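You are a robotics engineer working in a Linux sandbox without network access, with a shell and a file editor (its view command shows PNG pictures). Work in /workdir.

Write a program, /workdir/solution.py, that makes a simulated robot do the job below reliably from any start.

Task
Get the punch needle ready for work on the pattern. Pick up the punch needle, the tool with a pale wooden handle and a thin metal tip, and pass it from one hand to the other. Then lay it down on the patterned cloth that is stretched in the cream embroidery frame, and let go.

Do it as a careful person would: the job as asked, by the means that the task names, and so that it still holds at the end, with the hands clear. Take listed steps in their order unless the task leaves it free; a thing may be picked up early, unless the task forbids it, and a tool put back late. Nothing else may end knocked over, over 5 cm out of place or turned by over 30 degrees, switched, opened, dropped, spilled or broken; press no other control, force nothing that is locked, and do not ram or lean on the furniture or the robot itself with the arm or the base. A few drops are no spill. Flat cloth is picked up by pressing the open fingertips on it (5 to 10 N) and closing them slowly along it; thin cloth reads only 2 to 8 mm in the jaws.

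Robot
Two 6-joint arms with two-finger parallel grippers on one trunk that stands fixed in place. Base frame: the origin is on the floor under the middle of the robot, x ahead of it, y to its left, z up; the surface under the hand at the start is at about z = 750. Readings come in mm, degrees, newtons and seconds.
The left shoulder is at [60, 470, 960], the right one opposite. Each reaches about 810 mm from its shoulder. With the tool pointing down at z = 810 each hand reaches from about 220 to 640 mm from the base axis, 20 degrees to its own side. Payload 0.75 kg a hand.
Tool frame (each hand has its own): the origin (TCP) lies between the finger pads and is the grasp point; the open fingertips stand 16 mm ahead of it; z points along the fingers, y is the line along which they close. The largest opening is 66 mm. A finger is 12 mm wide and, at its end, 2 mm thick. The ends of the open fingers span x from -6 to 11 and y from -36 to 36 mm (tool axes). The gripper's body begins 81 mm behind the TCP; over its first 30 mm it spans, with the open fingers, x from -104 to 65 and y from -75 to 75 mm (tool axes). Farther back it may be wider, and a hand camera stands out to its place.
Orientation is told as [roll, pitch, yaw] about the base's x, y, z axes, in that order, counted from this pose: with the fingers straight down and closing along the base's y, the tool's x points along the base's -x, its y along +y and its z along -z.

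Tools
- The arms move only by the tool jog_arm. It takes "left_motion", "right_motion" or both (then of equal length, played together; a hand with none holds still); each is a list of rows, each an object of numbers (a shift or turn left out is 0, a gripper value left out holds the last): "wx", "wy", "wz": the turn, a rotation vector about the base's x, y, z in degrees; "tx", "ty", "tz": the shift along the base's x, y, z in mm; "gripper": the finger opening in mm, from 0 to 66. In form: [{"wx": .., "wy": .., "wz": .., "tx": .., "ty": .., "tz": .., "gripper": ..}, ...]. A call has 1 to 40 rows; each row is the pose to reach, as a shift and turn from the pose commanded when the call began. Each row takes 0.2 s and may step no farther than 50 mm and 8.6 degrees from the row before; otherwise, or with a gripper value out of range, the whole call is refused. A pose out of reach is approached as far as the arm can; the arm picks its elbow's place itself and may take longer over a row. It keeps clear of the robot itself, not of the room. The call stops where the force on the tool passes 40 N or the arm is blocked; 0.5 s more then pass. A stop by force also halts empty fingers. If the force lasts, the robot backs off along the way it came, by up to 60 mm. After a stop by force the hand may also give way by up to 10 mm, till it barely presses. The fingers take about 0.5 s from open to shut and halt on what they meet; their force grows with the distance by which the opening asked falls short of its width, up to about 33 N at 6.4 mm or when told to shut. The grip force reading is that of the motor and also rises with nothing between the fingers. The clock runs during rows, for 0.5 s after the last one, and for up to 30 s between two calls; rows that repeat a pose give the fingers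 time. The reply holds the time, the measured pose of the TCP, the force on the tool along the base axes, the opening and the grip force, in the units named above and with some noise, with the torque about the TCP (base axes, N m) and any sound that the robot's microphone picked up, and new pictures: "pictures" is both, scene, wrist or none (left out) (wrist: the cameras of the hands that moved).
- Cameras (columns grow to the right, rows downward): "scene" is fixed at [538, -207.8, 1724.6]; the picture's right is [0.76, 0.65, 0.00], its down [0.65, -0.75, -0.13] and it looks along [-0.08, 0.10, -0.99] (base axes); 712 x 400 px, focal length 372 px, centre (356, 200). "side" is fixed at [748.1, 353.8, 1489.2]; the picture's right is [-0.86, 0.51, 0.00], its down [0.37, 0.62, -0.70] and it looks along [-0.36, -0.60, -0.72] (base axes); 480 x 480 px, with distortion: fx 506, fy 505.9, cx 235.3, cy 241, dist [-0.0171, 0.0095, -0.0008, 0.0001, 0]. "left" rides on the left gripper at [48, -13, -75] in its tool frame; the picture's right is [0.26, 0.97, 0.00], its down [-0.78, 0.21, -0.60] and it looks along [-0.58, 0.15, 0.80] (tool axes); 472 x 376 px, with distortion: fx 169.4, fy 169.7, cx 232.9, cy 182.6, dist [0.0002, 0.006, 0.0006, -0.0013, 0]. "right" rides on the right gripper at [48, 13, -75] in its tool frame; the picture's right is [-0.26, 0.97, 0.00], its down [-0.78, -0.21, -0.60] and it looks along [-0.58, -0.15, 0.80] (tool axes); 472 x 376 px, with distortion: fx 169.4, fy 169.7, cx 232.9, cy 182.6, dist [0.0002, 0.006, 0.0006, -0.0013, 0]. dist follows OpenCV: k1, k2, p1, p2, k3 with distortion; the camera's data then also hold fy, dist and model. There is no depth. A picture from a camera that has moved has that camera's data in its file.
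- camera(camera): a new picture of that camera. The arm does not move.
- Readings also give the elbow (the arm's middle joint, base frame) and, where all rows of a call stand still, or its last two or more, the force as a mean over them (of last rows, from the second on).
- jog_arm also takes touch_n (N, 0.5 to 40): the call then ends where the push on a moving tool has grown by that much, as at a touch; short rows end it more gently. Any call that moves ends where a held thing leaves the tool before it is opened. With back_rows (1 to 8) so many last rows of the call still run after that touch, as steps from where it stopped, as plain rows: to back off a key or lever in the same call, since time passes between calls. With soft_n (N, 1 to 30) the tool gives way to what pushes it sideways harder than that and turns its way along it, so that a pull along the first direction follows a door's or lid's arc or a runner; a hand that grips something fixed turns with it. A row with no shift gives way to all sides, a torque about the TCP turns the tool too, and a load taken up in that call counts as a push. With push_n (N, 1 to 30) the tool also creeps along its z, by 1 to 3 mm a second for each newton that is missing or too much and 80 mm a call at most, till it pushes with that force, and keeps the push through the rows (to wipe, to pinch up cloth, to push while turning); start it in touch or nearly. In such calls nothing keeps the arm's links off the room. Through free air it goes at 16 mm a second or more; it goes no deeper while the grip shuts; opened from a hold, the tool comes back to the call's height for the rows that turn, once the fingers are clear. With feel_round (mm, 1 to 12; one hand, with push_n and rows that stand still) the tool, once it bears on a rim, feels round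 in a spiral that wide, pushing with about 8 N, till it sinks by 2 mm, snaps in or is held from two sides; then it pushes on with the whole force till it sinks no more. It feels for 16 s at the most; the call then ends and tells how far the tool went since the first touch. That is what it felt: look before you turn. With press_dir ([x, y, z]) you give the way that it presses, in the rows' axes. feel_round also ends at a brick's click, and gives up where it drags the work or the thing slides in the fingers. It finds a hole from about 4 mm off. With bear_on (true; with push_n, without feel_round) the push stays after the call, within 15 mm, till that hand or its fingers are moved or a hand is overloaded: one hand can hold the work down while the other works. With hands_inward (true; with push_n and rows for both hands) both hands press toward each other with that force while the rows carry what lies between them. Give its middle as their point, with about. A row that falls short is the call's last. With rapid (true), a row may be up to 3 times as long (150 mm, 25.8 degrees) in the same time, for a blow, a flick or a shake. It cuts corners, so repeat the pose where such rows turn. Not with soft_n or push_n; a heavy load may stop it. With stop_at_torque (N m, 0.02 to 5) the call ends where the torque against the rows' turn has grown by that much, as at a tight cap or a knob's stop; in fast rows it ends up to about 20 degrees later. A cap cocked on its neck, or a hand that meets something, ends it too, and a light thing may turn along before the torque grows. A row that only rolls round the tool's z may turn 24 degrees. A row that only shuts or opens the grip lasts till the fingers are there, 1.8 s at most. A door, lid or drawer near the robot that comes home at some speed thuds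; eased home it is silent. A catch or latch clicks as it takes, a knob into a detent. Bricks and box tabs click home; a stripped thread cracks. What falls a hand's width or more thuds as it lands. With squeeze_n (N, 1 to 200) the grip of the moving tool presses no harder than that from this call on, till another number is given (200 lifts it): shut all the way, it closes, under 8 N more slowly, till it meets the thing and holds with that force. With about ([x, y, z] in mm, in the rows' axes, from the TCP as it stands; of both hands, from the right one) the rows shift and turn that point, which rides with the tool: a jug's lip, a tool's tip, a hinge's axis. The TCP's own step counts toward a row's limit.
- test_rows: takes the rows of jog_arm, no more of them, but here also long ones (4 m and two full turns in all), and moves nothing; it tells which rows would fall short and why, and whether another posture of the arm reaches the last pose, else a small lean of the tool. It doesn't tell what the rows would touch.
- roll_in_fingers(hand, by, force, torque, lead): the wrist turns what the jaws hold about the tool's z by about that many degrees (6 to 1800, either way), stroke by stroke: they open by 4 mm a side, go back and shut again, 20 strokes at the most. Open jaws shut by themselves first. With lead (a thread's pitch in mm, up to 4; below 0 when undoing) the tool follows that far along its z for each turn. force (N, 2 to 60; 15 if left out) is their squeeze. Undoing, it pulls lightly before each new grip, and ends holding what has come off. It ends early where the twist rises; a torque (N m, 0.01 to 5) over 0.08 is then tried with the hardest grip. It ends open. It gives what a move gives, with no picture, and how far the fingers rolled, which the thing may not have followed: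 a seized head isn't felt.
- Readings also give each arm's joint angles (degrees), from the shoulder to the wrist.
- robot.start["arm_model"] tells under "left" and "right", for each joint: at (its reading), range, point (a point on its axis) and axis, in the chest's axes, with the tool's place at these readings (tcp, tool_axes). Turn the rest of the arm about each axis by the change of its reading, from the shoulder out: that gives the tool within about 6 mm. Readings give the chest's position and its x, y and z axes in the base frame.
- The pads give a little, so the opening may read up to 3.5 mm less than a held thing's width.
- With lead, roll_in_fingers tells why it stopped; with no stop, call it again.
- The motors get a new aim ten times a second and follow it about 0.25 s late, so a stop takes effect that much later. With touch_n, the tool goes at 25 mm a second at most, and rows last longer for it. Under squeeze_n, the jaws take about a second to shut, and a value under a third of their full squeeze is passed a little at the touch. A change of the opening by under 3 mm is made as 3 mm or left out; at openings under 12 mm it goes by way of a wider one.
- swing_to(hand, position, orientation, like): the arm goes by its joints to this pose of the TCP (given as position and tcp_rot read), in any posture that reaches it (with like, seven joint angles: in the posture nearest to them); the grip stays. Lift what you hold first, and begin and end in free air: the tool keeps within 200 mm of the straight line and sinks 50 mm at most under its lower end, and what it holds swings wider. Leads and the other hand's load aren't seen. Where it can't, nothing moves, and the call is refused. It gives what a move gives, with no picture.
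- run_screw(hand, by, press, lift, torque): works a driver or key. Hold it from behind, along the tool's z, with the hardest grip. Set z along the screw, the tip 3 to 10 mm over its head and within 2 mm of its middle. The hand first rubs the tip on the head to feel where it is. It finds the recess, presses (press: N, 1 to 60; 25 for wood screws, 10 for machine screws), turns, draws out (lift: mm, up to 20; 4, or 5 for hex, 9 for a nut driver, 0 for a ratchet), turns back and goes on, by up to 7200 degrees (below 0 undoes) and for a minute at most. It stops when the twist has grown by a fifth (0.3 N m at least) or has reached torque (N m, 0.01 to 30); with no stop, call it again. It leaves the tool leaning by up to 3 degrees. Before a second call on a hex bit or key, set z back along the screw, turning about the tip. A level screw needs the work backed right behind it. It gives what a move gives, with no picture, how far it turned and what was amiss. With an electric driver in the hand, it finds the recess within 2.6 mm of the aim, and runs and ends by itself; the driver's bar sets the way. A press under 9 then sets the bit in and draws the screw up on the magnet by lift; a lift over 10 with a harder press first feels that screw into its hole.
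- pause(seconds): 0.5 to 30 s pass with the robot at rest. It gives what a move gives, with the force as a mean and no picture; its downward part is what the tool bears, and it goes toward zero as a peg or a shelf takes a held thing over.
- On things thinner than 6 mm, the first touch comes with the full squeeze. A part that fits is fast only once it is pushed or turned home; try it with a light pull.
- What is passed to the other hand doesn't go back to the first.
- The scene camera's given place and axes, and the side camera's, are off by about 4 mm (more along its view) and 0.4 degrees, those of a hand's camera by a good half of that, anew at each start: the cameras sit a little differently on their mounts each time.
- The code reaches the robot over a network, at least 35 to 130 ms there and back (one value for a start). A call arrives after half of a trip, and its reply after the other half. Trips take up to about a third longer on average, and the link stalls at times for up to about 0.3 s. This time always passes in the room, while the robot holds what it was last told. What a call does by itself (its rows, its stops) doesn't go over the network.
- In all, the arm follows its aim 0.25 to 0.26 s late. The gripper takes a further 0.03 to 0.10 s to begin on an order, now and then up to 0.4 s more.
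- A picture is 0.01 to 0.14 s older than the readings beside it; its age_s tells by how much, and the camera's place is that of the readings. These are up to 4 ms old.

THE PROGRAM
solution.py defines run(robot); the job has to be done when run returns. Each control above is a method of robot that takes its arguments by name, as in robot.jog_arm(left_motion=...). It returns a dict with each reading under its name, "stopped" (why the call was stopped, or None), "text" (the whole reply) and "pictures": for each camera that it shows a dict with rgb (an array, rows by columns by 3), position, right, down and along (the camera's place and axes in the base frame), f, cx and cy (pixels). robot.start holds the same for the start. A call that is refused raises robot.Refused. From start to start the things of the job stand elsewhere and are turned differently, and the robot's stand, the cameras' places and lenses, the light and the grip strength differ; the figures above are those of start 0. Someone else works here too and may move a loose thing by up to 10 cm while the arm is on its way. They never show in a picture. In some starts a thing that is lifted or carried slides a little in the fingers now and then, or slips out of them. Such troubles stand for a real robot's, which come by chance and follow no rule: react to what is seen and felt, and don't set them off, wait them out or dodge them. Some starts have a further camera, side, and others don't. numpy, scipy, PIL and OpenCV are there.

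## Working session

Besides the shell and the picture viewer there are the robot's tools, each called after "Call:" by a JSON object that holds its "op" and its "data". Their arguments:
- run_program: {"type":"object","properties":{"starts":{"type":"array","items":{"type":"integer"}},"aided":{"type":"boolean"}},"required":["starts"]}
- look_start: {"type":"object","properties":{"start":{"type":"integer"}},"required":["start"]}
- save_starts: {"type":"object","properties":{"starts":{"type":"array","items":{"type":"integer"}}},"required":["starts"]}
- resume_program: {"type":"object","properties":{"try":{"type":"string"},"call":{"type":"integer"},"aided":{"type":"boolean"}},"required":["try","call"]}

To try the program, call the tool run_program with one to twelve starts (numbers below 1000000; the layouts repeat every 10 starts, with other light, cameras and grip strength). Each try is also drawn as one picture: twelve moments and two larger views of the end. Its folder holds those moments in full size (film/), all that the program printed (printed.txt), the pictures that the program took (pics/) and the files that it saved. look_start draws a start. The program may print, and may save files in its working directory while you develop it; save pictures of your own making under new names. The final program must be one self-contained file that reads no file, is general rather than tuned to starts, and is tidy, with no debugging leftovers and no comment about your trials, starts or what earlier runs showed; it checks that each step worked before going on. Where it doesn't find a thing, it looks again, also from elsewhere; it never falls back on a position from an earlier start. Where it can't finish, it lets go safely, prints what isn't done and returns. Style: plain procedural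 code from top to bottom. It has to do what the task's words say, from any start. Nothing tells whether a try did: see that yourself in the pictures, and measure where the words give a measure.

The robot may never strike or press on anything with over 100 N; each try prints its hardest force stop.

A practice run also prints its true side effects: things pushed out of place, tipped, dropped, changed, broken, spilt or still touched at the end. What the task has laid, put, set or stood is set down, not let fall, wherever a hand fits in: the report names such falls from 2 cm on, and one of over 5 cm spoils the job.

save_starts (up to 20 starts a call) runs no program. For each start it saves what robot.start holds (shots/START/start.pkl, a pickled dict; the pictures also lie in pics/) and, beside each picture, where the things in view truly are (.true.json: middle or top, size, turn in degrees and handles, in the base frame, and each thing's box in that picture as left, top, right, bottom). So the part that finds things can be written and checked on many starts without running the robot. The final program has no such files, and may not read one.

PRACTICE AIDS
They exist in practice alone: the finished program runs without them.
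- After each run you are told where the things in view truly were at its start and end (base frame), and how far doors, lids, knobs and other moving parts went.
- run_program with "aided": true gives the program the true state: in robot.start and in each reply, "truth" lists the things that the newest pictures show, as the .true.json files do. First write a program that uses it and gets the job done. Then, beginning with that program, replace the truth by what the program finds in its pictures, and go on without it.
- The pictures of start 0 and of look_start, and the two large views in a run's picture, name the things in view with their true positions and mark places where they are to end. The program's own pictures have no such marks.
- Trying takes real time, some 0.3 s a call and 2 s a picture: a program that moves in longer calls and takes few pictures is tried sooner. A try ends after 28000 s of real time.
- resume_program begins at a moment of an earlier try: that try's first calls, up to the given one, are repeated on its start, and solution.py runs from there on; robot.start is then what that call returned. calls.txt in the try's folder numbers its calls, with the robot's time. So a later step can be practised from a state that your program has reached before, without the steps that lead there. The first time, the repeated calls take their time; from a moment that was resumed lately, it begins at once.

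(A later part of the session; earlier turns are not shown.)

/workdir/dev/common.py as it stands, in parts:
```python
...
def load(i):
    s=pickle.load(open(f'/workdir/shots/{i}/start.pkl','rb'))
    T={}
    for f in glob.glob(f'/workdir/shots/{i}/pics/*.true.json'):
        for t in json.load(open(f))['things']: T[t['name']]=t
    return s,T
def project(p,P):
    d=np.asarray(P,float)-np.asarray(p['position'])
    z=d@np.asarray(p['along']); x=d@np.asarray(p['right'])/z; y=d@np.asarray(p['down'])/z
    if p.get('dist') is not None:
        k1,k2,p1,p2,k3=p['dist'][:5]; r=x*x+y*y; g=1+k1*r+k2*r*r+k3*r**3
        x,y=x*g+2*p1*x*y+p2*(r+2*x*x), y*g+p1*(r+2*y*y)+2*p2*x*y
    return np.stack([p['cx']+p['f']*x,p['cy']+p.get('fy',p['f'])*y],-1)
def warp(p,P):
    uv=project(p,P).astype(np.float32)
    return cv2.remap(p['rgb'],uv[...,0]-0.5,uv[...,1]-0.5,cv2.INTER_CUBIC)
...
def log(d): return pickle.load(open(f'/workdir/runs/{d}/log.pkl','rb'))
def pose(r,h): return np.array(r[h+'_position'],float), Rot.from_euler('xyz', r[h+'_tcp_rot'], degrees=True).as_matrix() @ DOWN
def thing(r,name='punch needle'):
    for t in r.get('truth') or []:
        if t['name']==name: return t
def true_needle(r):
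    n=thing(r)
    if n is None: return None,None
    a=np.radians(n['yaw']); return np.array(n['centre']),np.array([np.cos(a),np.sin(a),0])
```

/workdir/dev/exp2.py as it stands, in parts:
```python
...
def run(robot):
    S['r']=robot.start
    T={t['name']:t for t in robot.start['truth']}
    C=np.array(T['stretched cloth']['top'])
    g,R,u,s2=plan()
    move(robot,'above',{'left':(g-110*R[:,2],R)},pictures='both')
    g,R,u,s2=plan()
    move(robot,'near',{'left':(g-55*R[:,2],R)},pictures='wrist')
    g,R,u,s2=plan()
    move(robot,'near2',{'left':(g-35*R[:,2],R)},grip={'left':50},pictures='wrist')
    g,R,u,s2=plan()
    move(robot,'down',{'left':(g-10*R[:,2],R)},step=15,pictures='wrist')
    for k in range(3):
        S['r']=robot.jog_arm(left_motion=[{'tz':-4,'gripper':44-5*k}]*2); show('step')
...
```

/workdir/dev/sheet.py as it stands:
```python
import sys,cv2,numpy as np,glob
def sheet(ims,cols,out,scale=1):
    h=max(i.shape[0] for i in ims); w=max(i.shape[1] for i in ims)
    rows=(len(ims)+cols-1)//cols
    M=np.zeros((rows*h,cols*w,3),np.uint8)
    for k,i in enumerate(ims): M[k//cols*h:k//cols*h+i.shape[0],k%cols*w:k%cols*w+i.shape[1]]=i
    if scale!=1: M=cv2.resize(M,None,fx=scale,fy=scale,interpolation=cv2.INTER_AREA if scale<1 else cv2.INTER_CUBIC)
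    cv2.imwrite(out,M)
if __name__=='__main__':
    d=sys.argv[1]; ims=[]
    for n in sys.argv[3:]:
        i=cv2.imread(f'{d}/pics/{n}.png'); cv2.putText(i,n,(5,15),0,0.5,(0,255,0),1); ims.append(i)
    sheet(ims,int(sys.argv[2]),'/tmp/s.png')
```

```bash
cd /workdir/dev; python3 - <<'EOF'
from common import *
from sheet import sheet
# averaged, aligned top views for the lengthwise profile
S,W=np.meshgrid(np.arange(-80,80,0.125),np.arange(22,-22,-0.125))
acc=[];ref=None
for i in [7,15,8,17,3,4,1,6,18,9]:
    s,T=load(i); n=T['punch needle']; c=np.array(n['centre']); a=np.radians(n['yaw']); u=np.array([np.cos(a),np.sin(a),0])
    p=s['pictures']['scene']; v=np.cross(p['position']-c,u); v/=np.linalg.norm(v)
    im=warp(p,c+S[...,None]*u+W[...,None]*v).astype(np.float32)
    g=cv2.GaussianBlur(im[...,2]/(im[...,0]+10),(0,0),6)
    if ref is None: ref=g
    (dx,dy),_=cv2.phaseCorrelate(ref,g)
    r=cv2.matchTemplate(cv2.copyMakeBorder(g,100,100,150,150,cv2.BORDER_REPLICATE),ref,cv2.TM_CCOEFF_NORMED); _,_,_,(dx,dy)=cv2.minMaxLoc(r); dx-=150; dy-=100
    acc.append(warp(p,c+(S[...,None]+dx/8-7)*u+(W[...,None]-dy/8-2)*v).astype(np.float32))
m=np.mean(acc,0).astype(np.uint8)[:,:,::-1].copy()
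ims=[m]
for d,k in [('002_start2',3),('003_start5',3),('003_start6',2)]:
    r=log(d)[k][2]; c,u=true_needle(r); p=r['pictures']['left']; v=np.cross(p['position']-c,u); v/=np.linalg.norm(v)
    ims.append(warp(p,c+S[...,None]*u+W[...,None]*v)[:,:,::-1].copy()); print((p['position']-c)@u, np.linalg.norm(np.cross(p['position']-c,u)))
for m in ims:
    for x in range(-70,80,10):
        cv2.line(m,((x+80)*8,0),((x+80)*8,25),(0,255,0),1); cv2.putText(m,str(x),((x+80)*8+2,20),0,0.45,(0,255,0))
        for y in range(-20,21,5): cv2.circle(m,((x+80)*8,(22-y)*8),1,(255,0,0),-1)
sheet(ims,1,'/tmp/s.png')
EOF
```

```text
-61.42906551132649 113.2425711047094
48.25023563227127 110.28800823947407
50.51503996843732 132.0276135396955
```

View /tmp/s.png

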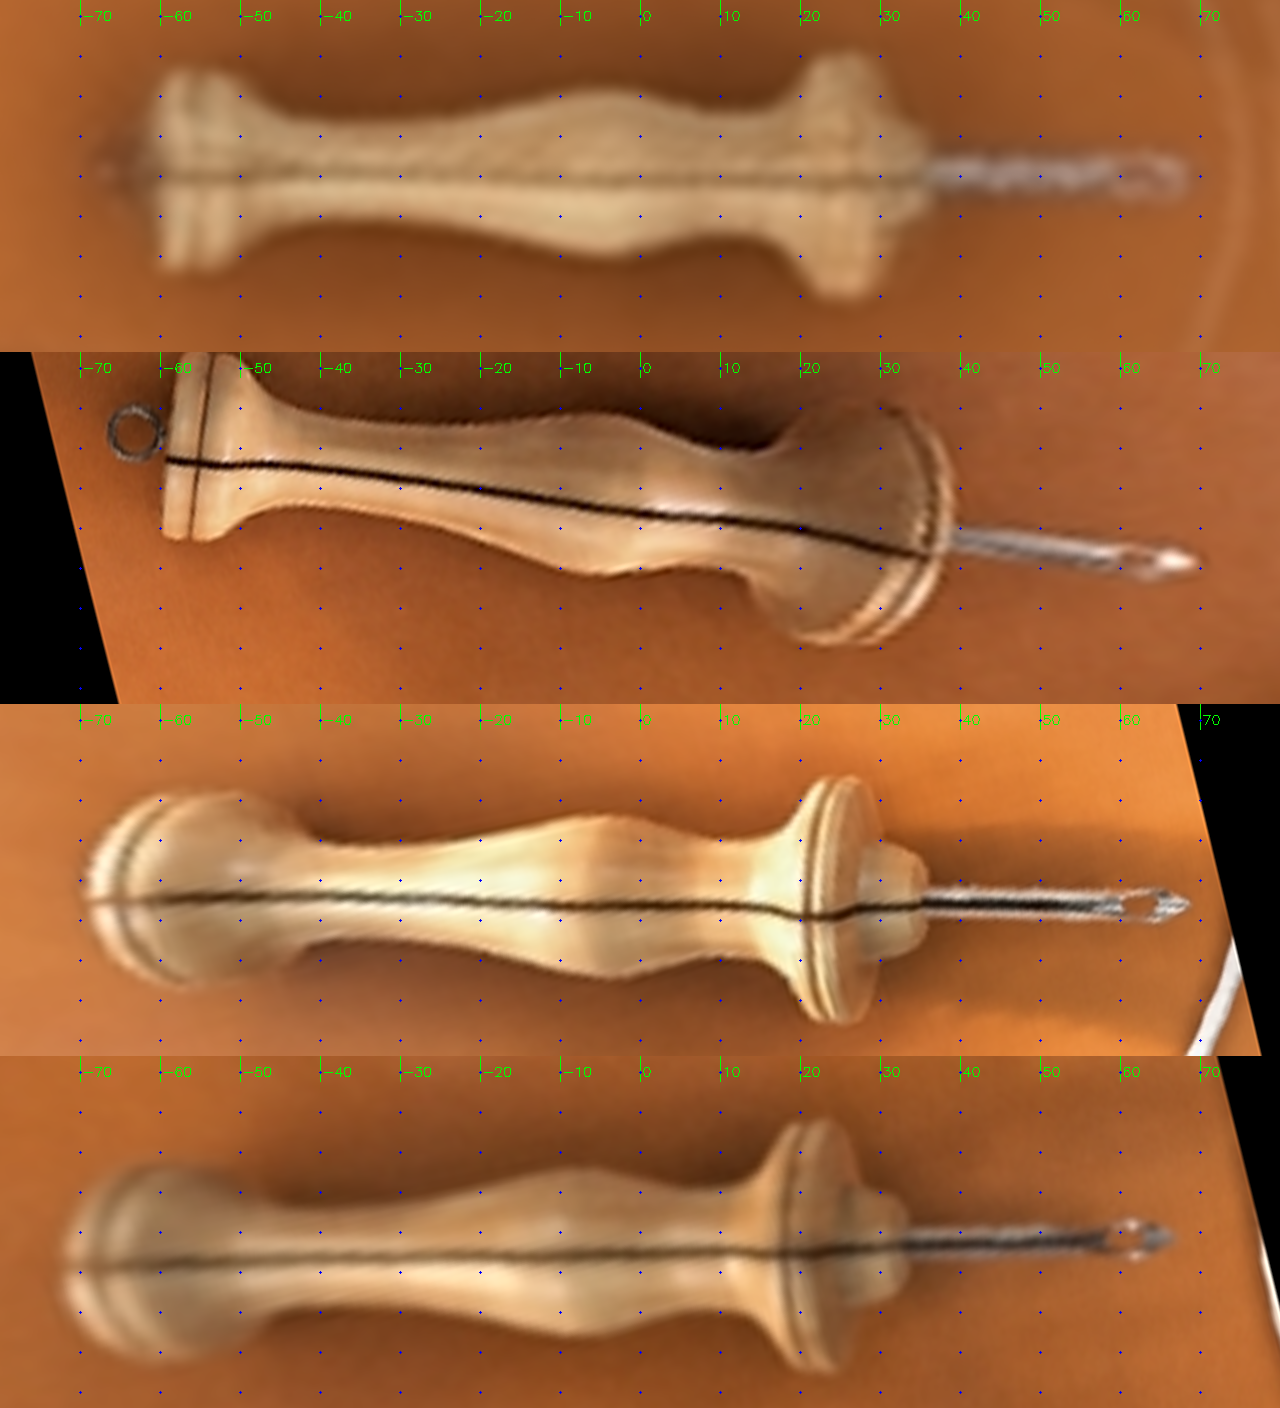

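Call:
{"op": "save_starts", "data": {"starts": [20,21,22,23,24,25,26,27,28,29,30,31,32,33,34,35,36,37,38,39]}}

```text
shots/20: start.pkl, pics/000_scene.true.json, pics/000_right.true.json, pics/000_left.true.json, pics/000_side.true.json
shots/21: start.pkl, pics/000_scene.true.json, pics/000_right.true.json, pics/000_left.true.json, pics/000_side.true.json
shots/22: start.pkl, pics/000_scene.true.json, pics/000_right.true.json, pics/000_left.true.json, pics/000_side.true.json
shots/23: start.pkl, pics/000_scene.true.json, pics/000_right.true.json, pics/000_left.true.json, pics/000_side.true.json
shots/24: start.pkl, pics/000_scene.true.json, pics/000_right.true.json, pics/000_left.true.json, pics/000_side.true.json
shots/25: start.pkl, pics/000_scene.true.json, pics/000_right.true.json, pics/000_left.true.json, pics/000_side.true.json
shots/26: start.pkl, pics/000_scene.true.json, pics/000_right.true.json, pics/000_left.true.json, pics/000_side.true.json
shots/27: start.pkl, pics/000_scene.true.json, pics/000_right.true.json, pics/000_left.true.json, pics/000_side.true.json
shots/28: start.pkl, pics/000_scene.true.json, pics/000_right.true.json, pics/000_left.true.json, pics/000_side.true.json
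shots/29: start.pkl, pics/000_scene.true.json, pics/000_right.true.json, pics/000_left.true.json, pics/000_side.true.json
shots/30: start.pkl, pics/000_scene.true.json, pics/000_right.true.json, pics/000_left.true.json, pics/000_side.true.json
shots/31: start.pkl, pics/000_scene.true.json, pics/000_right.true.json, pics/000_left.true.json, pics/000_side.true.json
shots/32: start.pkl, pics/000_scene.true.json, pics/000_right.true.json, pics/000_left.true.json, pics/000_side.true.json
shots/33: start.pkl, pics/000_scene.true.json, pics/000_right.true.json, pics/000_left.true.json, pics/000_side.true.json
shots/34: start.pkl, pics/000_scene.true.json, pics/000_right.true.json, pics/000_left.true.json, pics/000_side.true.json
shots/35: start.pkl, pics/000_scene.true.json, pics/000_right.true.json, pics/000_left.true.json, pics/000_side.true.json
shots/36: start.pkl, pics/000_scene.true.json, pics/000_right.true.json, pics/000_left.true.json, pics/000_side.true.json
shots/37: start.pkl, pics/000_scene.true.json, pics/000_right.true.json, pics/000_left.true.json, pics/000_side.true.json
shots/38: start.pkl, pics/000_scene.true.json, pics/000_right.true.json, pics/000_left.true.json, pics/000_side.true.json
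shots/39: start.pkl, pics/000_scene.true.json, pics/000_right.true.json, pics/000_left.true.json, pics/000_side.true.json
```

```bash
cd /workdir/dev; python3 - <<'EOF'
from common import *
from sheet import sheet
def col(p,P):
    uv=project(p,P).round().astype(int); h,w=p['rgb'].shape[:2]
    uv=uv[(uv[:,0]>=0)&(uv[:,0]<w)&(uv[:,1]>=0)&(uv[:,1]<h)]
    return np.median(p['rgb'][uv[:,1],uv[:,0]],0)
sat=lambda c: round((c[0]-c[2])/max(c),2)
rows=[]
for i in range(40):
    s,T=load(i); n=T['punch needle']; c=np.array(n['centre']); a=np.radians(n['yaw']); u=np.array([np.cos(a),np.sin(a),0]); v=np.cross([0,0,1],u)
    p=s['pictures']['scene']
    L=c+np.linspace(-50,20,30)[:,None]*u
    w=min((col(p,L+k*v) for k in range(-12,13,2)),key=lambda c:-c[2]); t=col(p,np.r_[L+35*v,L-35*v]); cl=col(p,np.array(T['stretched cloth']['top'])+np.random.uniform(-100,100,(100,3))*[1,1,0])
    rows.append((i,sat(w),sat(t),sat(cl),w,t,cl,'side' in s['pictures']))
for r in sorted(rows,key=lambda r:r[1])[::3]: print(*r)
print(min(r[2] for r in rows),max(r[2] for r in rows),min(r[3] for r in rows),max(r[3] for r in rows), sum(r[-1] for r in rows))
ims=[]
for s in [0,1,3,4,5,6,7,8,9,12,16,14]:
    L=log(f'003_start{s}')
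    ims+= [L[3][2]['pictures']['left']['rgb'][:260,130:350,::-1], L[11][2]['pictures']['right']['rgb'][:260,110:330,::-1], L[19][2]['pictures']['right']['rgb'][:260,90:310,::-1]]
sheet(ims,9,'/tmp/s.png',0.8)
EOF
```

```text
29 0.22 0.67 -0.06 [245.5 227.  191. ] [180.  116.   59.5] [206.  219.5 219.5] True
7 0.28 0.7 -0.04 [202.5 183.  146. ] [147.   90.   43.5] [196.  206.5 204. ] True
32 0.31 0.67 0.0 [255.  223.  175.5] [236. 143.  77.] [255. 255. 254.] True
38 0.33 0.73 0.06 [255.  225.5 171. ] [187.  110.5  50. ] [240.  240.5 224.5] True
37 0.34 0.73 0.05 [247.5 207.  162.5] [192.5 111.   52. ] [238.  235.  225.5] True
19 0.36 0.76 0.16 [255.  209.5 163. ] [214.  118.5  51.5] [253. 238. 213.] True
24 0.37 0.71 0.12 [246.5 205.5 155.5] [187.5 108.   54. ] [237.  226.  208.5] True
30 0.39 0.73 0.05 [255.  205.5 156. ] [201. 113.  54.] [255. 255. 242.] True
14 0.41 0.71 0.14 [227. 184. 134.] [190.  107.5  55. ] [251.  241.5 217. ] True
8 0.43 0.75 0.14 [239.5 188.  135.5] [161.5  88.5  40. ] [252. 241. 216.] True
17 0.44 0.75 0.12 [198.  156.  111.5] [168.  92.  42.] [212. 200. 186.] True
16 0.46 0.76 0.11 [255. 198. 137.] [228.5 122.   55. ] [255. 251. 226.] True
6 0.49 0.76 0.18 [189.5 143.   97.5] [157.   86.5  38. ] [221.  207.  180.5] True
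25 0.56 0.8 0.26 [251.  165.  111.5] [213.5  98.   43. ] [227. 186. 168.] True
0.66 0.8 -0.09 0.29 40
```

View /tmp/s.png

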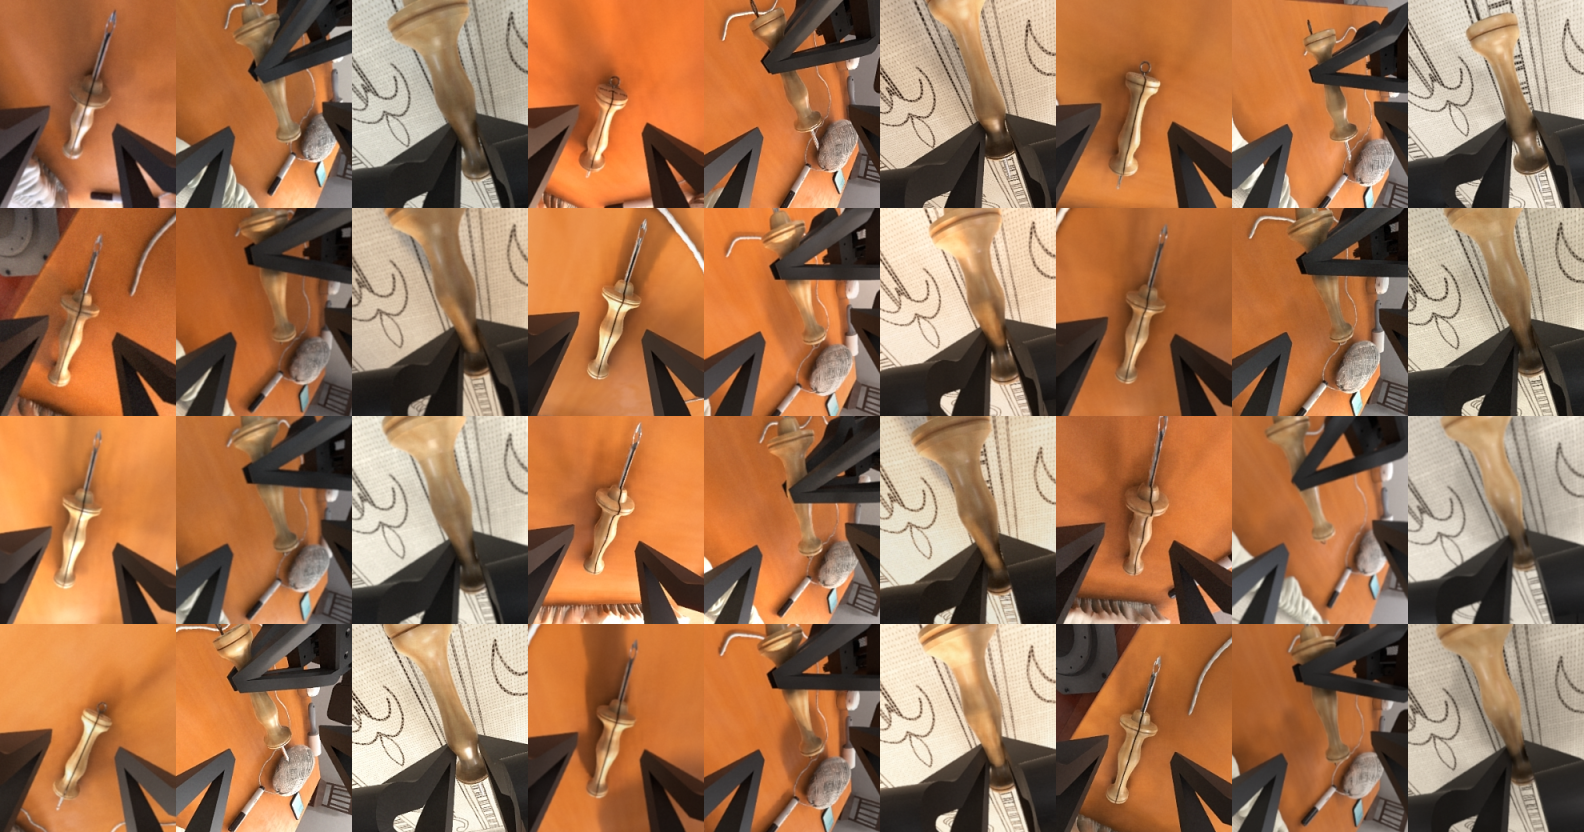

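```bash
cd /workdir/dev; python3 - <<'EOF'
from common import *
from sheet import sheet
P=[log('003_start6')[11][2]['pictures']['right'],log('003_start4')[11][2]['pictures']['right'],log('003_start1')[3][2]['pictures']['left'],log('003_start12')[3][2]['pictures']['left'],log('003_start12')[11][2]['pictures']['right'],log('003_start5')[30][2]['pictures']['right'],log('003_start5')[10][2]['pictures']['left']]
ims=[[],[],[]]
for p in P:
    im=p['rgb'][:240,130:330]; g=np.log(cv2.GaussianBlur(im.astype(np.float32),(0,0),0.8)+8)
    ims[0].append(im[...,::-1])
    ims[1].append(cv2.applyColorMap(np.clip((g[...,0]-g[...,1]+0.1)/1.0*255,0,255).astype(np.uint8),cv2.COLORMAP_TURBO))
    ims[2].append(cv2.applyColorMap(np.clip((g[...,1]-g[...,2]+0.1)/1.0*255,0,255).astype(np.uint8),cv2.COLORMAP_TURBO))
sheet(sum(ims,[]),7,'/tmp/s.png')
EOF
```

```text
(no output)
```

View /tmp/s.png

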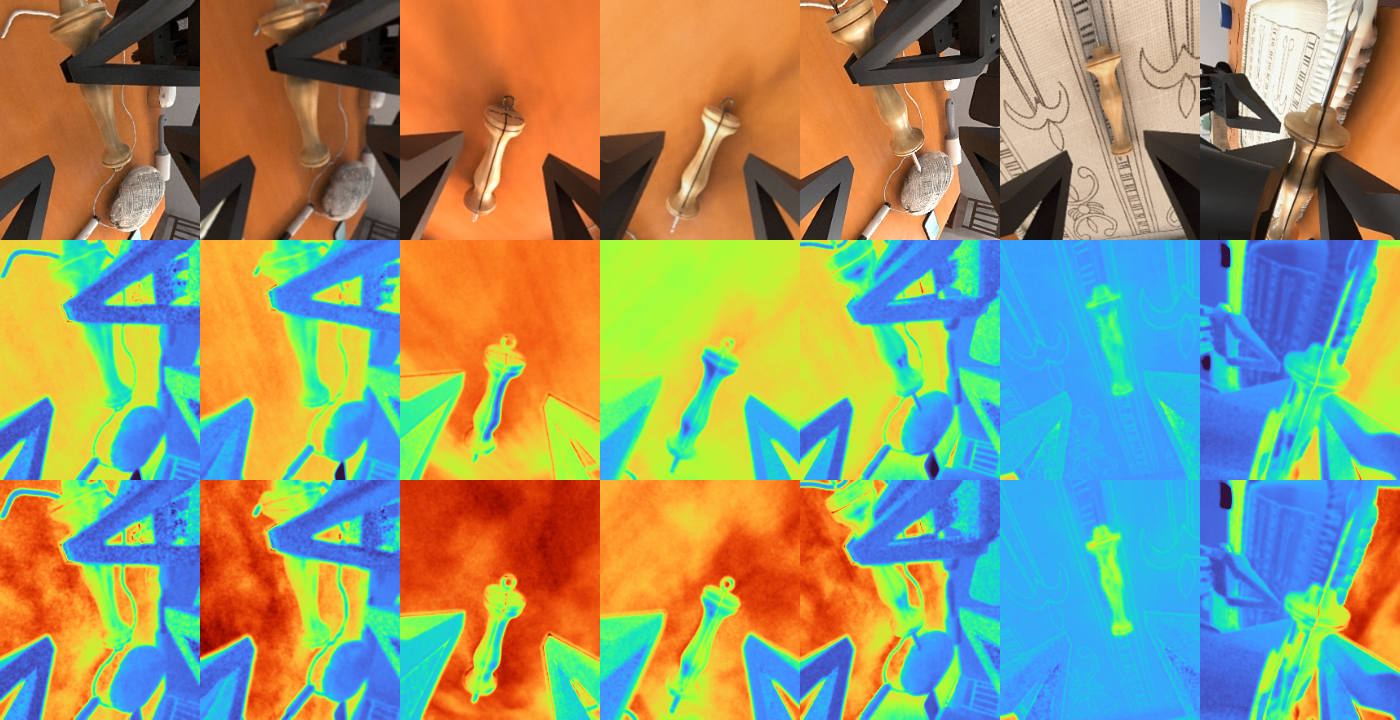

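```bash
cd /workdir/dev; cat > vision.py <<'EOF'
import cv2
import numpy as np
from scipy.spatial.transform import Rotation

UP = np.array([0.0, 0.0, 1.0])
TABLE_Z = 750.0
CLOTH_Z = TABLE_Z + 60
RIM_Z = TABLE_Z + 75
FRAME_SIDE = 470.0

# The turned handle: (distance from its middle toward the metal tip, radius).
HANDLE = np.array([
    (-45, 11.5), (-43.5, 12.2), (-38, 12.1), (-35, 10), (-32, 7.5), (-28, 6.3), (-23, 6),
    (-17, 6.2), (-10, 7), (-3, 8.3), (4, 9.8), (10, 10.3), (15, 9.8), (20, 8.5), (25, 7.5),
    (29, 7.6), (32, 8.8), (35, 11.5), (37, 14.3), (39, 15), (41.5, 14.8), (43, 12),
    (43.5, 7.2), (49, 6.3), (50.5, 4)])
LYING_HEIGHT = 14.0


# ---------------------------------------------------------------- geometry

def unit(v):
    v = np.asarray(v, float)
    return v / np.maximum(np.linalg.norm(v, axis=-1, keepdims=True), 1e-9)


def level(v):
    return np.asarray(v, float) * [1, 1, 0]


def project(picture, points):
    """Pixel columns and rows of base-frame points; far outside if not in front of the lens."""
    axes = np.array([picture["right"], picture["down"], picture["along"]], float)
    seen = (points - np.asarray(picture["position"], float)) @ axes.T
    depth = np.maximum(seen[..., 2], 1e-3)
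    x, y = np.clip(seen[..., 0] / depth, -3, 3), np.clip(seen[..., 1] / depth, -3, 3)
    if picture.get("dist") is not None:
        k1, k2, p1, p2, k3 = picture["dist"]
        r2 = x * x + y * y
        gain = 1 + r2 * (k1 + r2 * (k2 + r2 * k3))
        x, y = (x * gain + 2 * p1 * x * y + p2 * (r2 + 2 * x * x),
                y * gain + 2 * p2 * x * y + p1 * (r2 + 2 * y * y))
    return (picture["cx"] + picture["f"] * x - 0.5,
            picture["cy"] + picture.get("fy", picture["f"]) * y - 0.5)


def sample(picture, layers, points):
    """Values of image layers at a two-dimensional array of points, zero outside the picture."""
    columns, rows = project(picture, points)
    return cv2.remap(layers, columns.astype(np.float32), rows.astype(np.float32), cv2.INTER_LINEAR)


# ---------------------------------------------------------------- seeing

def colour_layers(picture):
    """Per pixel, 0 to 1: is it wood, is it lit (not the black robot), is it pale cloth.

    The ratio of red to blue puts the wood between the cloth and the orange table in light
    and shade alike. Both ends are measured in the picture, which removes its colour cast.
    """
    rgb = cv2.GaussianBlur(np.asarray(picture["rgb"], np.float32), (0, 0), 0.7)
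    red = rgb[..., 0]
    warmth = np.log((red + 8) / (rgb[..., 2] + 8))
    light = red / max(np.percentile(red, 90), 1)
    orange = warmth[(light > 0.4) & (warmth > 0.9) & (rgb[..., 1] > 1.4 * rgb[..., 2])]
    white = warmth[(light > 0.6) & (warmth < 0.5)]
    table = np.median(orange) if orange.size > 5000 else None
    cloth = np.median(white) if white.size > 5000 else 0.1 if table is None else table - 1.1
    tone = (warmth - cloth) / (1.1 if table is None else table - cloth)
    lit = np.interp(light, [0.3, 0.42], [0, 1])
    wood = np.interp(tone, [0.07, 0.25, 0.5, 1.05], [0, 1, 1, 0]) * lit
    pale = (tone < 0.25) & (light > 0.55)
    return np.dstack([wood, lit, pale]).astype(np.float32)


def handle_outline(middle, axis, eye):
    """The handle's silhouette and its outward normals, in the plane of the axis that faces eye."""
    along = (eye - middle) @ axis
    away = max(np.linalg.norm(np.cross(eye - middle, axis)), 30)
    station = np.linspace(HANDLE[0, 0], HANDLE[-1, 0], 190)[:, None]
    radius = np.interp(station, *HANDLE.T)
    angle = np.linspace(0, np.pi, 41)
    spread = away / (away - radius * np.cos(angle))
    s, w = (along + (station - along) * spread).ravel(), (radius * np.sin(angle) * spread).ravel()
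    half = np.zeros(121)
    np.maximum.at(half, np.rint(120 * (s - s.min()) / np.ptp(s)).astype(int), w)
    s = np.r_[s.min(), np.linspace(s.min(), s.max(), 121), s.max()]
    w = np.r_[0, half, 0]
    length = np.r_[0, np.cumsum(np.hypot(np.diff(s), np.diff(w)))]
    marks = np.linspace(1.5, length[-1] - 1.5, 40)
    before, at, after = (np.c_[np.interp(marks + d, length, s), np.interp(marks + d, length, w)]
                         for d in (-1.5, 0, 1.5))
    normal = unit(after - before)[:, ::-1] * [-1, 1]
    return np.r_[at, at * [1, -1]], np.r_[normal, normal * [1, -1]]


def outline_match(picture, layers, middles, axes, margin):
    """For each pose, how well wood lies inside the silhouette and none outside, up to 1."""
    eye = np.asarray(picture["position"], float)
    points, normals = handle_outline(middles.mean(0), unit(axes.mean(0)), eye)
    pixel = np.linalg.norm(middles.mean(0) - eye) / picture["f"]
    plane = np.stack([axes, unit(np.cross(axes, eye - middles))], 1)
    match = 0
    for reach in (max(margin / 2, 0.8 * pixel), max(margin, 1.6 * pixel)):
        inner, outer = (sample(picture, layers, middles[:, None] + (points + d * normals) @ plane)
                        for d in (-min(reach, 5), reach))
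        contrast = (inner[..., 0] - outer[..., 0]) * inner[..., 1] * outer[..., 1]
        match = match + np.tanh(2 * contrast).mean(1) / 2
    return match


def fit_needle(picture, layers, guess, shifts, turns):
    """Fit the handle near guess = (middle, axis); returns the pose and its match.

    The rows of shifts (mm) and turns (rotation vectors, degrees) span the guess's uncertainty.
    """
    random = np.random.default_rng(0)
    free = len(shifts) + len(turns)
    mean, spread = np.zeros(free), np.eye(free)
    for margin in np.geomspace(7, 1.5, 16):
        draws = random.multivariate_normal(mean, spread, 1200 if margin > 6 else 300)
        middles = guess[0] + draws[:, :len(shifts)] @ shifts
        axes = Rotation.from_rotvec(draws[:, len(shifts):] @ turns, degrees=True).apply(guess[1])
        match = outline_match(picture, layers, middles, axes, margin)
        best = np.argsort(0.004 * (draws ** 2).sum(1) - match)[:30]
        steps = draws[best] - mean
        mean, spread = draws[best].mean(0), 0.25 * spread + 0.75 * steps.T @ steps / len(best)
    return (middles[best].mean(0), unit(axes[best].mean(0))), match[best[0]]


def plan_view(picture, layers, height, cell):
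    """The layers as seen on a level plane over the workplace, and each cell's place."""
    x, y = np.meshgrid(np.arange(150, 1000, cell), np.arange(-800, 800, cell), indexing="ij")
    places = np.dstack([x, y, np.full(x.shape, height)]).astype(float)
    return sample(picture, layers, places), places


def search_needle(picture, surface_z):
    """Poses of what looks like the needle lying on a level surface, with matches, best first."""
    cell = 3
    layers = colour_layers(picture)
    view, places = plan_view(picture, layers, surface_z + LYING_HEIGHT, cell)
    x, y = np.mgrid[-60:61:cell, -60:61:cell]
    headings = np.radians(np.arange(0, 180, 10))
    responses = []
    for heading in headings:
        s = np.abs(x * np.cos(heading) + y * np.sin(heading))
        w = np.abs(y * np.cos(heading) - x * np.sin(heading))
        core, flanks = (s < 45) & (w < 7), (s < 50) & (w > 14) & (w < 22)
        responses.append(cv2.filter2D(view[..., 0], -1, core / core.sum() - flanks / flanks.sum()))
    response, heading_at = np.max(responses, 0), headings[np.argmax(responses, 0)]
    found = []
    for _ in range(3):
        peak = np.unravel_index(response.argmax(), response.shape)
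        if response[peak] < 0.25:
            break
        axis = np.array([np.cos(heading_at[peak]), np.sin(heading_at[peak]), 0])
        fits = [fit_needle(picture, layers, (places[peak], way * axis), np.diag([8, 8, 3]), [8 * UP])
                for way in (1, -1)]
        found.append(max(fits, key=lambda fit: fit[1])+(response[peak],))
        response[np.linalg.norm(places - places[peak], axis=-1) < 50] = 0
    return sorted(found, key=lambda fit: -fit[1])


def fit_frame(pictures):
    """The middle of the cloth in the square frame and the direction of one side, or None."""
    cell = 6
    evidence = 0
    for picture in pictures:
        view, places = plan_view(picture, colour_layers(picture), CLOTH_Z - 10, cell)
        evidence = evidence + (2 * view[..., 2] - view[..., 1])
    evidence = np.clip(evidence, -1, 1)
    x, y = np.mgrid[-360:361:cell, -360:361:cell]
    best, frame = 0.35, None
    for heading in np.radians(np.arange(-45, 45, 3)):
        side = np.array([np.cos(heading), np.sin(heading), 0])
        inside = np.maximum(np.abs(x * side[0] + y * side[1]),
                            np.abs(y * side[0] - x * side[1])) < FRAME_SIDE / 2
        response = cv2.filter2D(evidence, -1, inside / inside.sum(), borderType=cv2.BORDER_CONSTANT)
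        if response.max() > best:
            best = response.max()
            frame = level(places[response > best - 0.01].mean(0)) + CLOTH_Z * UP, side, best
    return frame
EOF
cat > t_scene.py <<'EOF'
from common import *
import vision as V, time, sys
for i in range(int(sys.argv[1]),int(sys.argv[2])):
    s,T=load(i); n=T['punch needle']; a=np.radians(n['yaw']); u=np.array([np.cos(a),np.sin(a),0]); c=np.array(n['centre'])-15*u
    out=f'{i:2d} '
    for cam in ['scene','side']:
        t=time.time(); F=V.search_needle(s['pictures'][cam],750)
        good=[f for f in F if np.linalg.norm(f[0][0]-c)<30]; bad=[f for f in F if np.linalg.norm(f[0][0]-c)>=30]
        out+= ('%4.1fmm %5.1fdeg m=%.2f r=%.2f'%(np.linalg.norm(good[0][0][0]-c),np.degrees(np.arccos(np.clip(good[0][0][1]@u,-1,1))),good[0][1],good[0][2]) if good else 'MISSED'.ljust(29))+ (' bad %.2f %.2f | '%bad[0][1:] if bad else '               | ')
    for cams in (['scene'],['scene','side']):
        f=V.fit_frame([s['pictures'][c] for c in cams])
        out+=str((f[0]-T['stretched cloth']['top'])[:2].round())+' %.0f %.2f '%(np.degrees(np.arcsin(f[1][1])),f[2]) if f else 'NOFRAME'
    print(out)
EOF
export OMP_NUM_THREADS=1; time (python3 t_scene.py 0 20 > /tmp/a & python3 t_scene.py 20 40 >/tmp/b; wait); cat /tmp/a /tmp/b
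```

```text
 0  9.6mm   0.1deg m=0.89 r=0.91 bad 0.54 0.69 |  2.8mm   1.0deg m=0.86 r=0.89 bad 0.38 0.62 | [-8. -6.] -3 0.77 [ 2. -3.] 3 0.87 
 1  6.1mm   0.5deg m=0.88 r=0.85 bad 0.40 0.59 |  7.5mm   0.8deg m=0.76 r=0.81 bad 0.51 0.60 | [ 1. -0.] 3 0.84 [ 3. -5.] 3 0.88 
 2  9.6mm   0.9deg m=0.89 r=0.85 bad 0.54 0.64 |  4.7mm   2.7deg m=0.65 r=0.75 bad 0.42 0.73 | [ -0. -13.] 3 0.85 [ -1. -10.] 3 0.87 
 3 10.4mm   0.4deg m=0.88 r=0.92 bad 0.47 0.63 |  6.0mm   1.4deg m=0.87 r=0.87 bad 0.45 0.62 | [ 2. -1.] -3 0.82 [5. 3.] 3 0.90 
 4  4.5mm   0.2deg m=0.86 r=0.80 bad 0.44 0.59 |  7.5mm   0.4deg m=0.68 r=0.70 bad 0.38 0.61 | [ 6. -0.] 3 0.77 [ 6. -3.] 3 0.89 
 5  3.3mm   1.2deg m=0.87 r=0.83 bad 0.63 0.72 |  4.4mm   0.5deg m=0.88 r=0.85 bad 0.53 0.63 | [-6. -5.] -3 0.88 [ 1. -5.] 3 0.89 
 6  3.2mm   0.9deg m=0.90 r=0.92 bad 0.48 0.66 |  2.6mm   1.4deg m=0.83 r=0.81 bad 0.49 0.68 | [ 1. -6.] 3 0.79 [4. 0.] 3 0.91 
 7  6.8mm   0.5deg m=0.89 r=0.88 bad 0.41 0.54 |  7.7mm   1.2deg m=0.82 r=0.81 bad 0.36 0.70 | [ 8. -4.] 3 0.80 [ 7. -8.] 3 0.89 
 8  5.4mm   0.0deg m=0.88 r=0.82 bad 0.41 0.49 |  4.0mm   0.5deg m=0.83 r=0.85 bad 0.56 0.86 | [ 3. -7.] 3 0.83 [ 7. -6.] 3 0.90 
 9  3.0mm   0.8deg m=0.86 r=0.89 bad 0.52 0.70 | 10.7mm   0.0deg m=0.80 r=0.83 bad 0.43 0.68 | [-1. -4.] 3 0.87 [ 5. -0.] 3 0.88 
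10  7.3mm   0.4deg m=0.85 r=0.88 bad 0.55 0.71 |  6.2mm   0.6deg m=0.85 r=0.90 bad 0.39 0.72 | [-8. -2.] 3 0.87 [-2. -3.] 3 0.90 
11  4.9mm   1.0deg m=0.91 r=0.84 bad 0.52 0.59 |  5.3mm   1.1deg m=0.74 r=0.76 bad 0.41 0.81 | [ 4. -8.] 3 0.84 [ 5. -4.] 3 0.86 
12 11.3mm   0.0deg m=0.87 r=0.82 bad 0.58 0.71 | MISSED                        bad 0.63 0.68 | [  7. -27.] 3 0.86 [ -1. -15.] 3 0.87 
13  4.4mm   0.2deg m=0.89 r=0.90 bad 0.57 0.59 |  8.1mm   2.3deg m=0.83 r=0.75 bad 0.37 0.75 | [ 1. -6.] 3 0.89 [ 0. -4.] 3 0.91 
14 MISSED                        bad 0.27 0.71 |  5.0mm   1.1deg m=0.73 r=0.73 bad 0.51 0.68 | [-5.  1.] 3 0.71 [ 3. -8.] 3 0.85 
15  5.8mm   0.5deg m=0.89 r=0.88 bad 0.53 0.61 |  6.9mm   1.6deg m=0.83 r=0.79 bad 0.58 0.71 | [-2. -5.] 3 0.81 [ 5. -9.] 3 0.86 
16  1.2mm   1.5deg m=0.90 r=0.82 bad 0.66 0.74 | 11.5mm   0.5deg m=0.82 r=0.57 bad 0.36 0.50 | [ 2. -7.] 3 0.87 [ 4. -9.] 3 0.91 
17  8.0mm   1.2deg m=0.87 r=0.90 bad 0.42 0.54 |  9.1mm   1.0deg m=0.88 r=0.89 bad 0.49 0.61 | [-8.  2.] 3 0.86 [ 0. -7.] 3 0.90 
18  9.3mm   1.4deg m=0.87 r=0.90 bad 0.47 0.71 |  5.4mm   0.3deg m=0.82 r=0.88 bad 0.34 0.65 | [-10.   0.] 3 0.74 [-2. -2.] 3 0.89 
19  8.5mm   0.2deg m=0.87 r=0.89 bad 0.56 0.74 |  2.4mm   1.1deg m=0.87 r=0.92 bad 0.31 0.63 | [-8. -0.] 3 0.86 [ 3. -1.] 3 0.90 
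20  2.7mm   0.1deg m=0.87 r=0.88 bad 0.54 0.72 |  2.3mm   0.8deg m=0.84 r=0.86 bad 0.35 0.67 | [ 3. -7.] 3 0.92 [ 6. -8.] 3 0.93 
21  7.3mm   0.2deg m=0.91 r=0.88 bad 0.50 0.57 |  5.5mm   0.1deg m=0.82 r=0.85 bad 0.44 0.65 | [ 4. -2.] 3 0.69 [-0. -1.] 3 0.81 
22 10.0mm   0.4deg m=0.83 r=0.89 bad 0.17 0.83 |  2.5mm   1.7deg m=0.76 r=0.84 bad 0.38 0.66 | [-1. -2.] -3 0.80 [-2. -7.] 3 0.87 
23  8.0mm   0.0deg m=0.89 r=0.90 bad 0.32 0.71 |  5.0mm   1.2deg m=0.88 r=0.91 bad 0.58 0.85 | [-5. -4.] 3 0.84 [-5.  1.] 3 0.89 
24  1.0mm   0.5deg m=0.84 r=0.79 bad 0.27 0.65 |  6.9mm   0.7deg m=0.88 r=0.84 bad 0.40 0.58 | [ 4. -7.] 3 0.81 [-2.  3.] 3 0.88 
25  6.7mm   1.4deg m=0.88 r=0.84 bad 0.71 0.68 |  3.3mm   0.6deg m=0.87 r=0.84 bad 0.53 0.58 | [-4. -2.] 3 0.89 [ 0. -1.] 3 0.89 
26 10.5mm   0.5deg m=0.90 r=0.93 bad 0.59 0.63 |  4.1mm   0.0deg m=0.82 r=0.89 bad 0.39 0.70 | [-6.  7.] -3 0.75 [-1.  0.] 3 0.88 
27  5.7mm   1.5deg m=0.90 r=0.89 bad 0.52 0.62 |  5.3mm   0.6deg m=0.87 r=0.86 bad 0.39 0.68 | [-5. -6.] -3 0.88 [ 5. -2.] 3 0.90 
28  3.0mm   0.4deg m=0.87 r=0.87 bad 0.54 0.62 |  4.3mm   0.3deg m=0.74 r=0.82 bad 0.48 0.63 | [ 1. -3.] 3 0.89 [ 1. -7.] 3 0.91 
29  3.9mm   0.4deg m=0.86 r=0.89 bad 0.47 0.64 |  4.9mm   0.3deg m=0.84 r=0.87 bad 0.55 0.69 | [ 1. -8.] 3 0.88 [ 3. -9.] 3 0.90 
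30  6.3mm   0.3deg m=0.89 r=0.90 bad 0.48 0.60 |  3.1mm   1.5deg m=0.86 r=0.89 bad 0.12 0.67 | [ 1. -2.] 3 0.87 [2. 1.] 3 0.91 
31  6.9mm   1.0deg m=0.89 r=0.84 bad 0.50 0.72 |  1.2mm   1.1deg m=0.67 r=0.80 bad 0.35 0.68 | [  4. -12.] 3 0.88 [ 3. -9.] 3 0.89 
32  5.1mm   0.2deg m=0.82 r=0.85 bad 0.38 0.62 |  5.5mm   0.2deg m=0.85 r=0.90 bad 0.58 0.72 | [ -4. -16.] 3 0.51 [  1. -11.] 3 0.89 
33 12.3mm   0.8deg m=0.89 r=0.91 bad 0.17 0.66 |  6.4mm   0.4deg m=0.71 r=0.88 bad 0.36 0.66 | [ -1. -15.] 3 0.85 [ -3. -14.] 3 0.88 
34  2.2mm   0.2deg m=0.77 r=0.81 bad 0.35 0.50 |  6.9mm   0.8deg m=0.72 r=0.74 bad 0.33 0.67 | [ -7. -11.] -3 0.78 [ 6. -7.] 3 0.85 
35  5.6mm   0.5deg m=0.88 r=0.83 bad 0.63 0.69 |  4.3mm   0.1deg m=0.89 r=0.86 bad 0.19 0.68 | [ 7. -7.] 3 0.90 [10. -6.] 3 0.90 
36  7.9mm   1.1deg m=0.90 r=0.88 bad 0.58 0.67 |  5.0mm   0.3deg m=0.89 r=0.91 bad 0.55 0.65 | [-4. -4.] 3 0.89 [ 2. -6.] 3 0.90 
37  3.7mm   0.8deg m=0.92 r=0.88 bad 0.49 0.57 |  3.4mm   2.1deg m=0.82 r=0.82 bad 0.63 0.73 | [-0. -6.] 3 0.85 [ 3. -8.] 3 0.89 
38  8.4mm   0.5deg m=0.88 r=0.90 bad 0.49 0.62 | 10.6mm   0.2deg m=0.84 r=0.82 bad 0.57 0.69 | [-9. -3.] 3 0.87 [-4. -6.] 3 0.87 
39  9.3mm   0.2deg m=0.88 r=0.90 bad 0.56 0.70 |  2.2mm   1.3deg m=0.89 r=0.93 bad 0.44 0.65 | [6. 0.] 3 0.89 [ 6. -2.] 3 0.91 
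real	0m42.836s
user	1m20.196s
sys	0m2.185s
```

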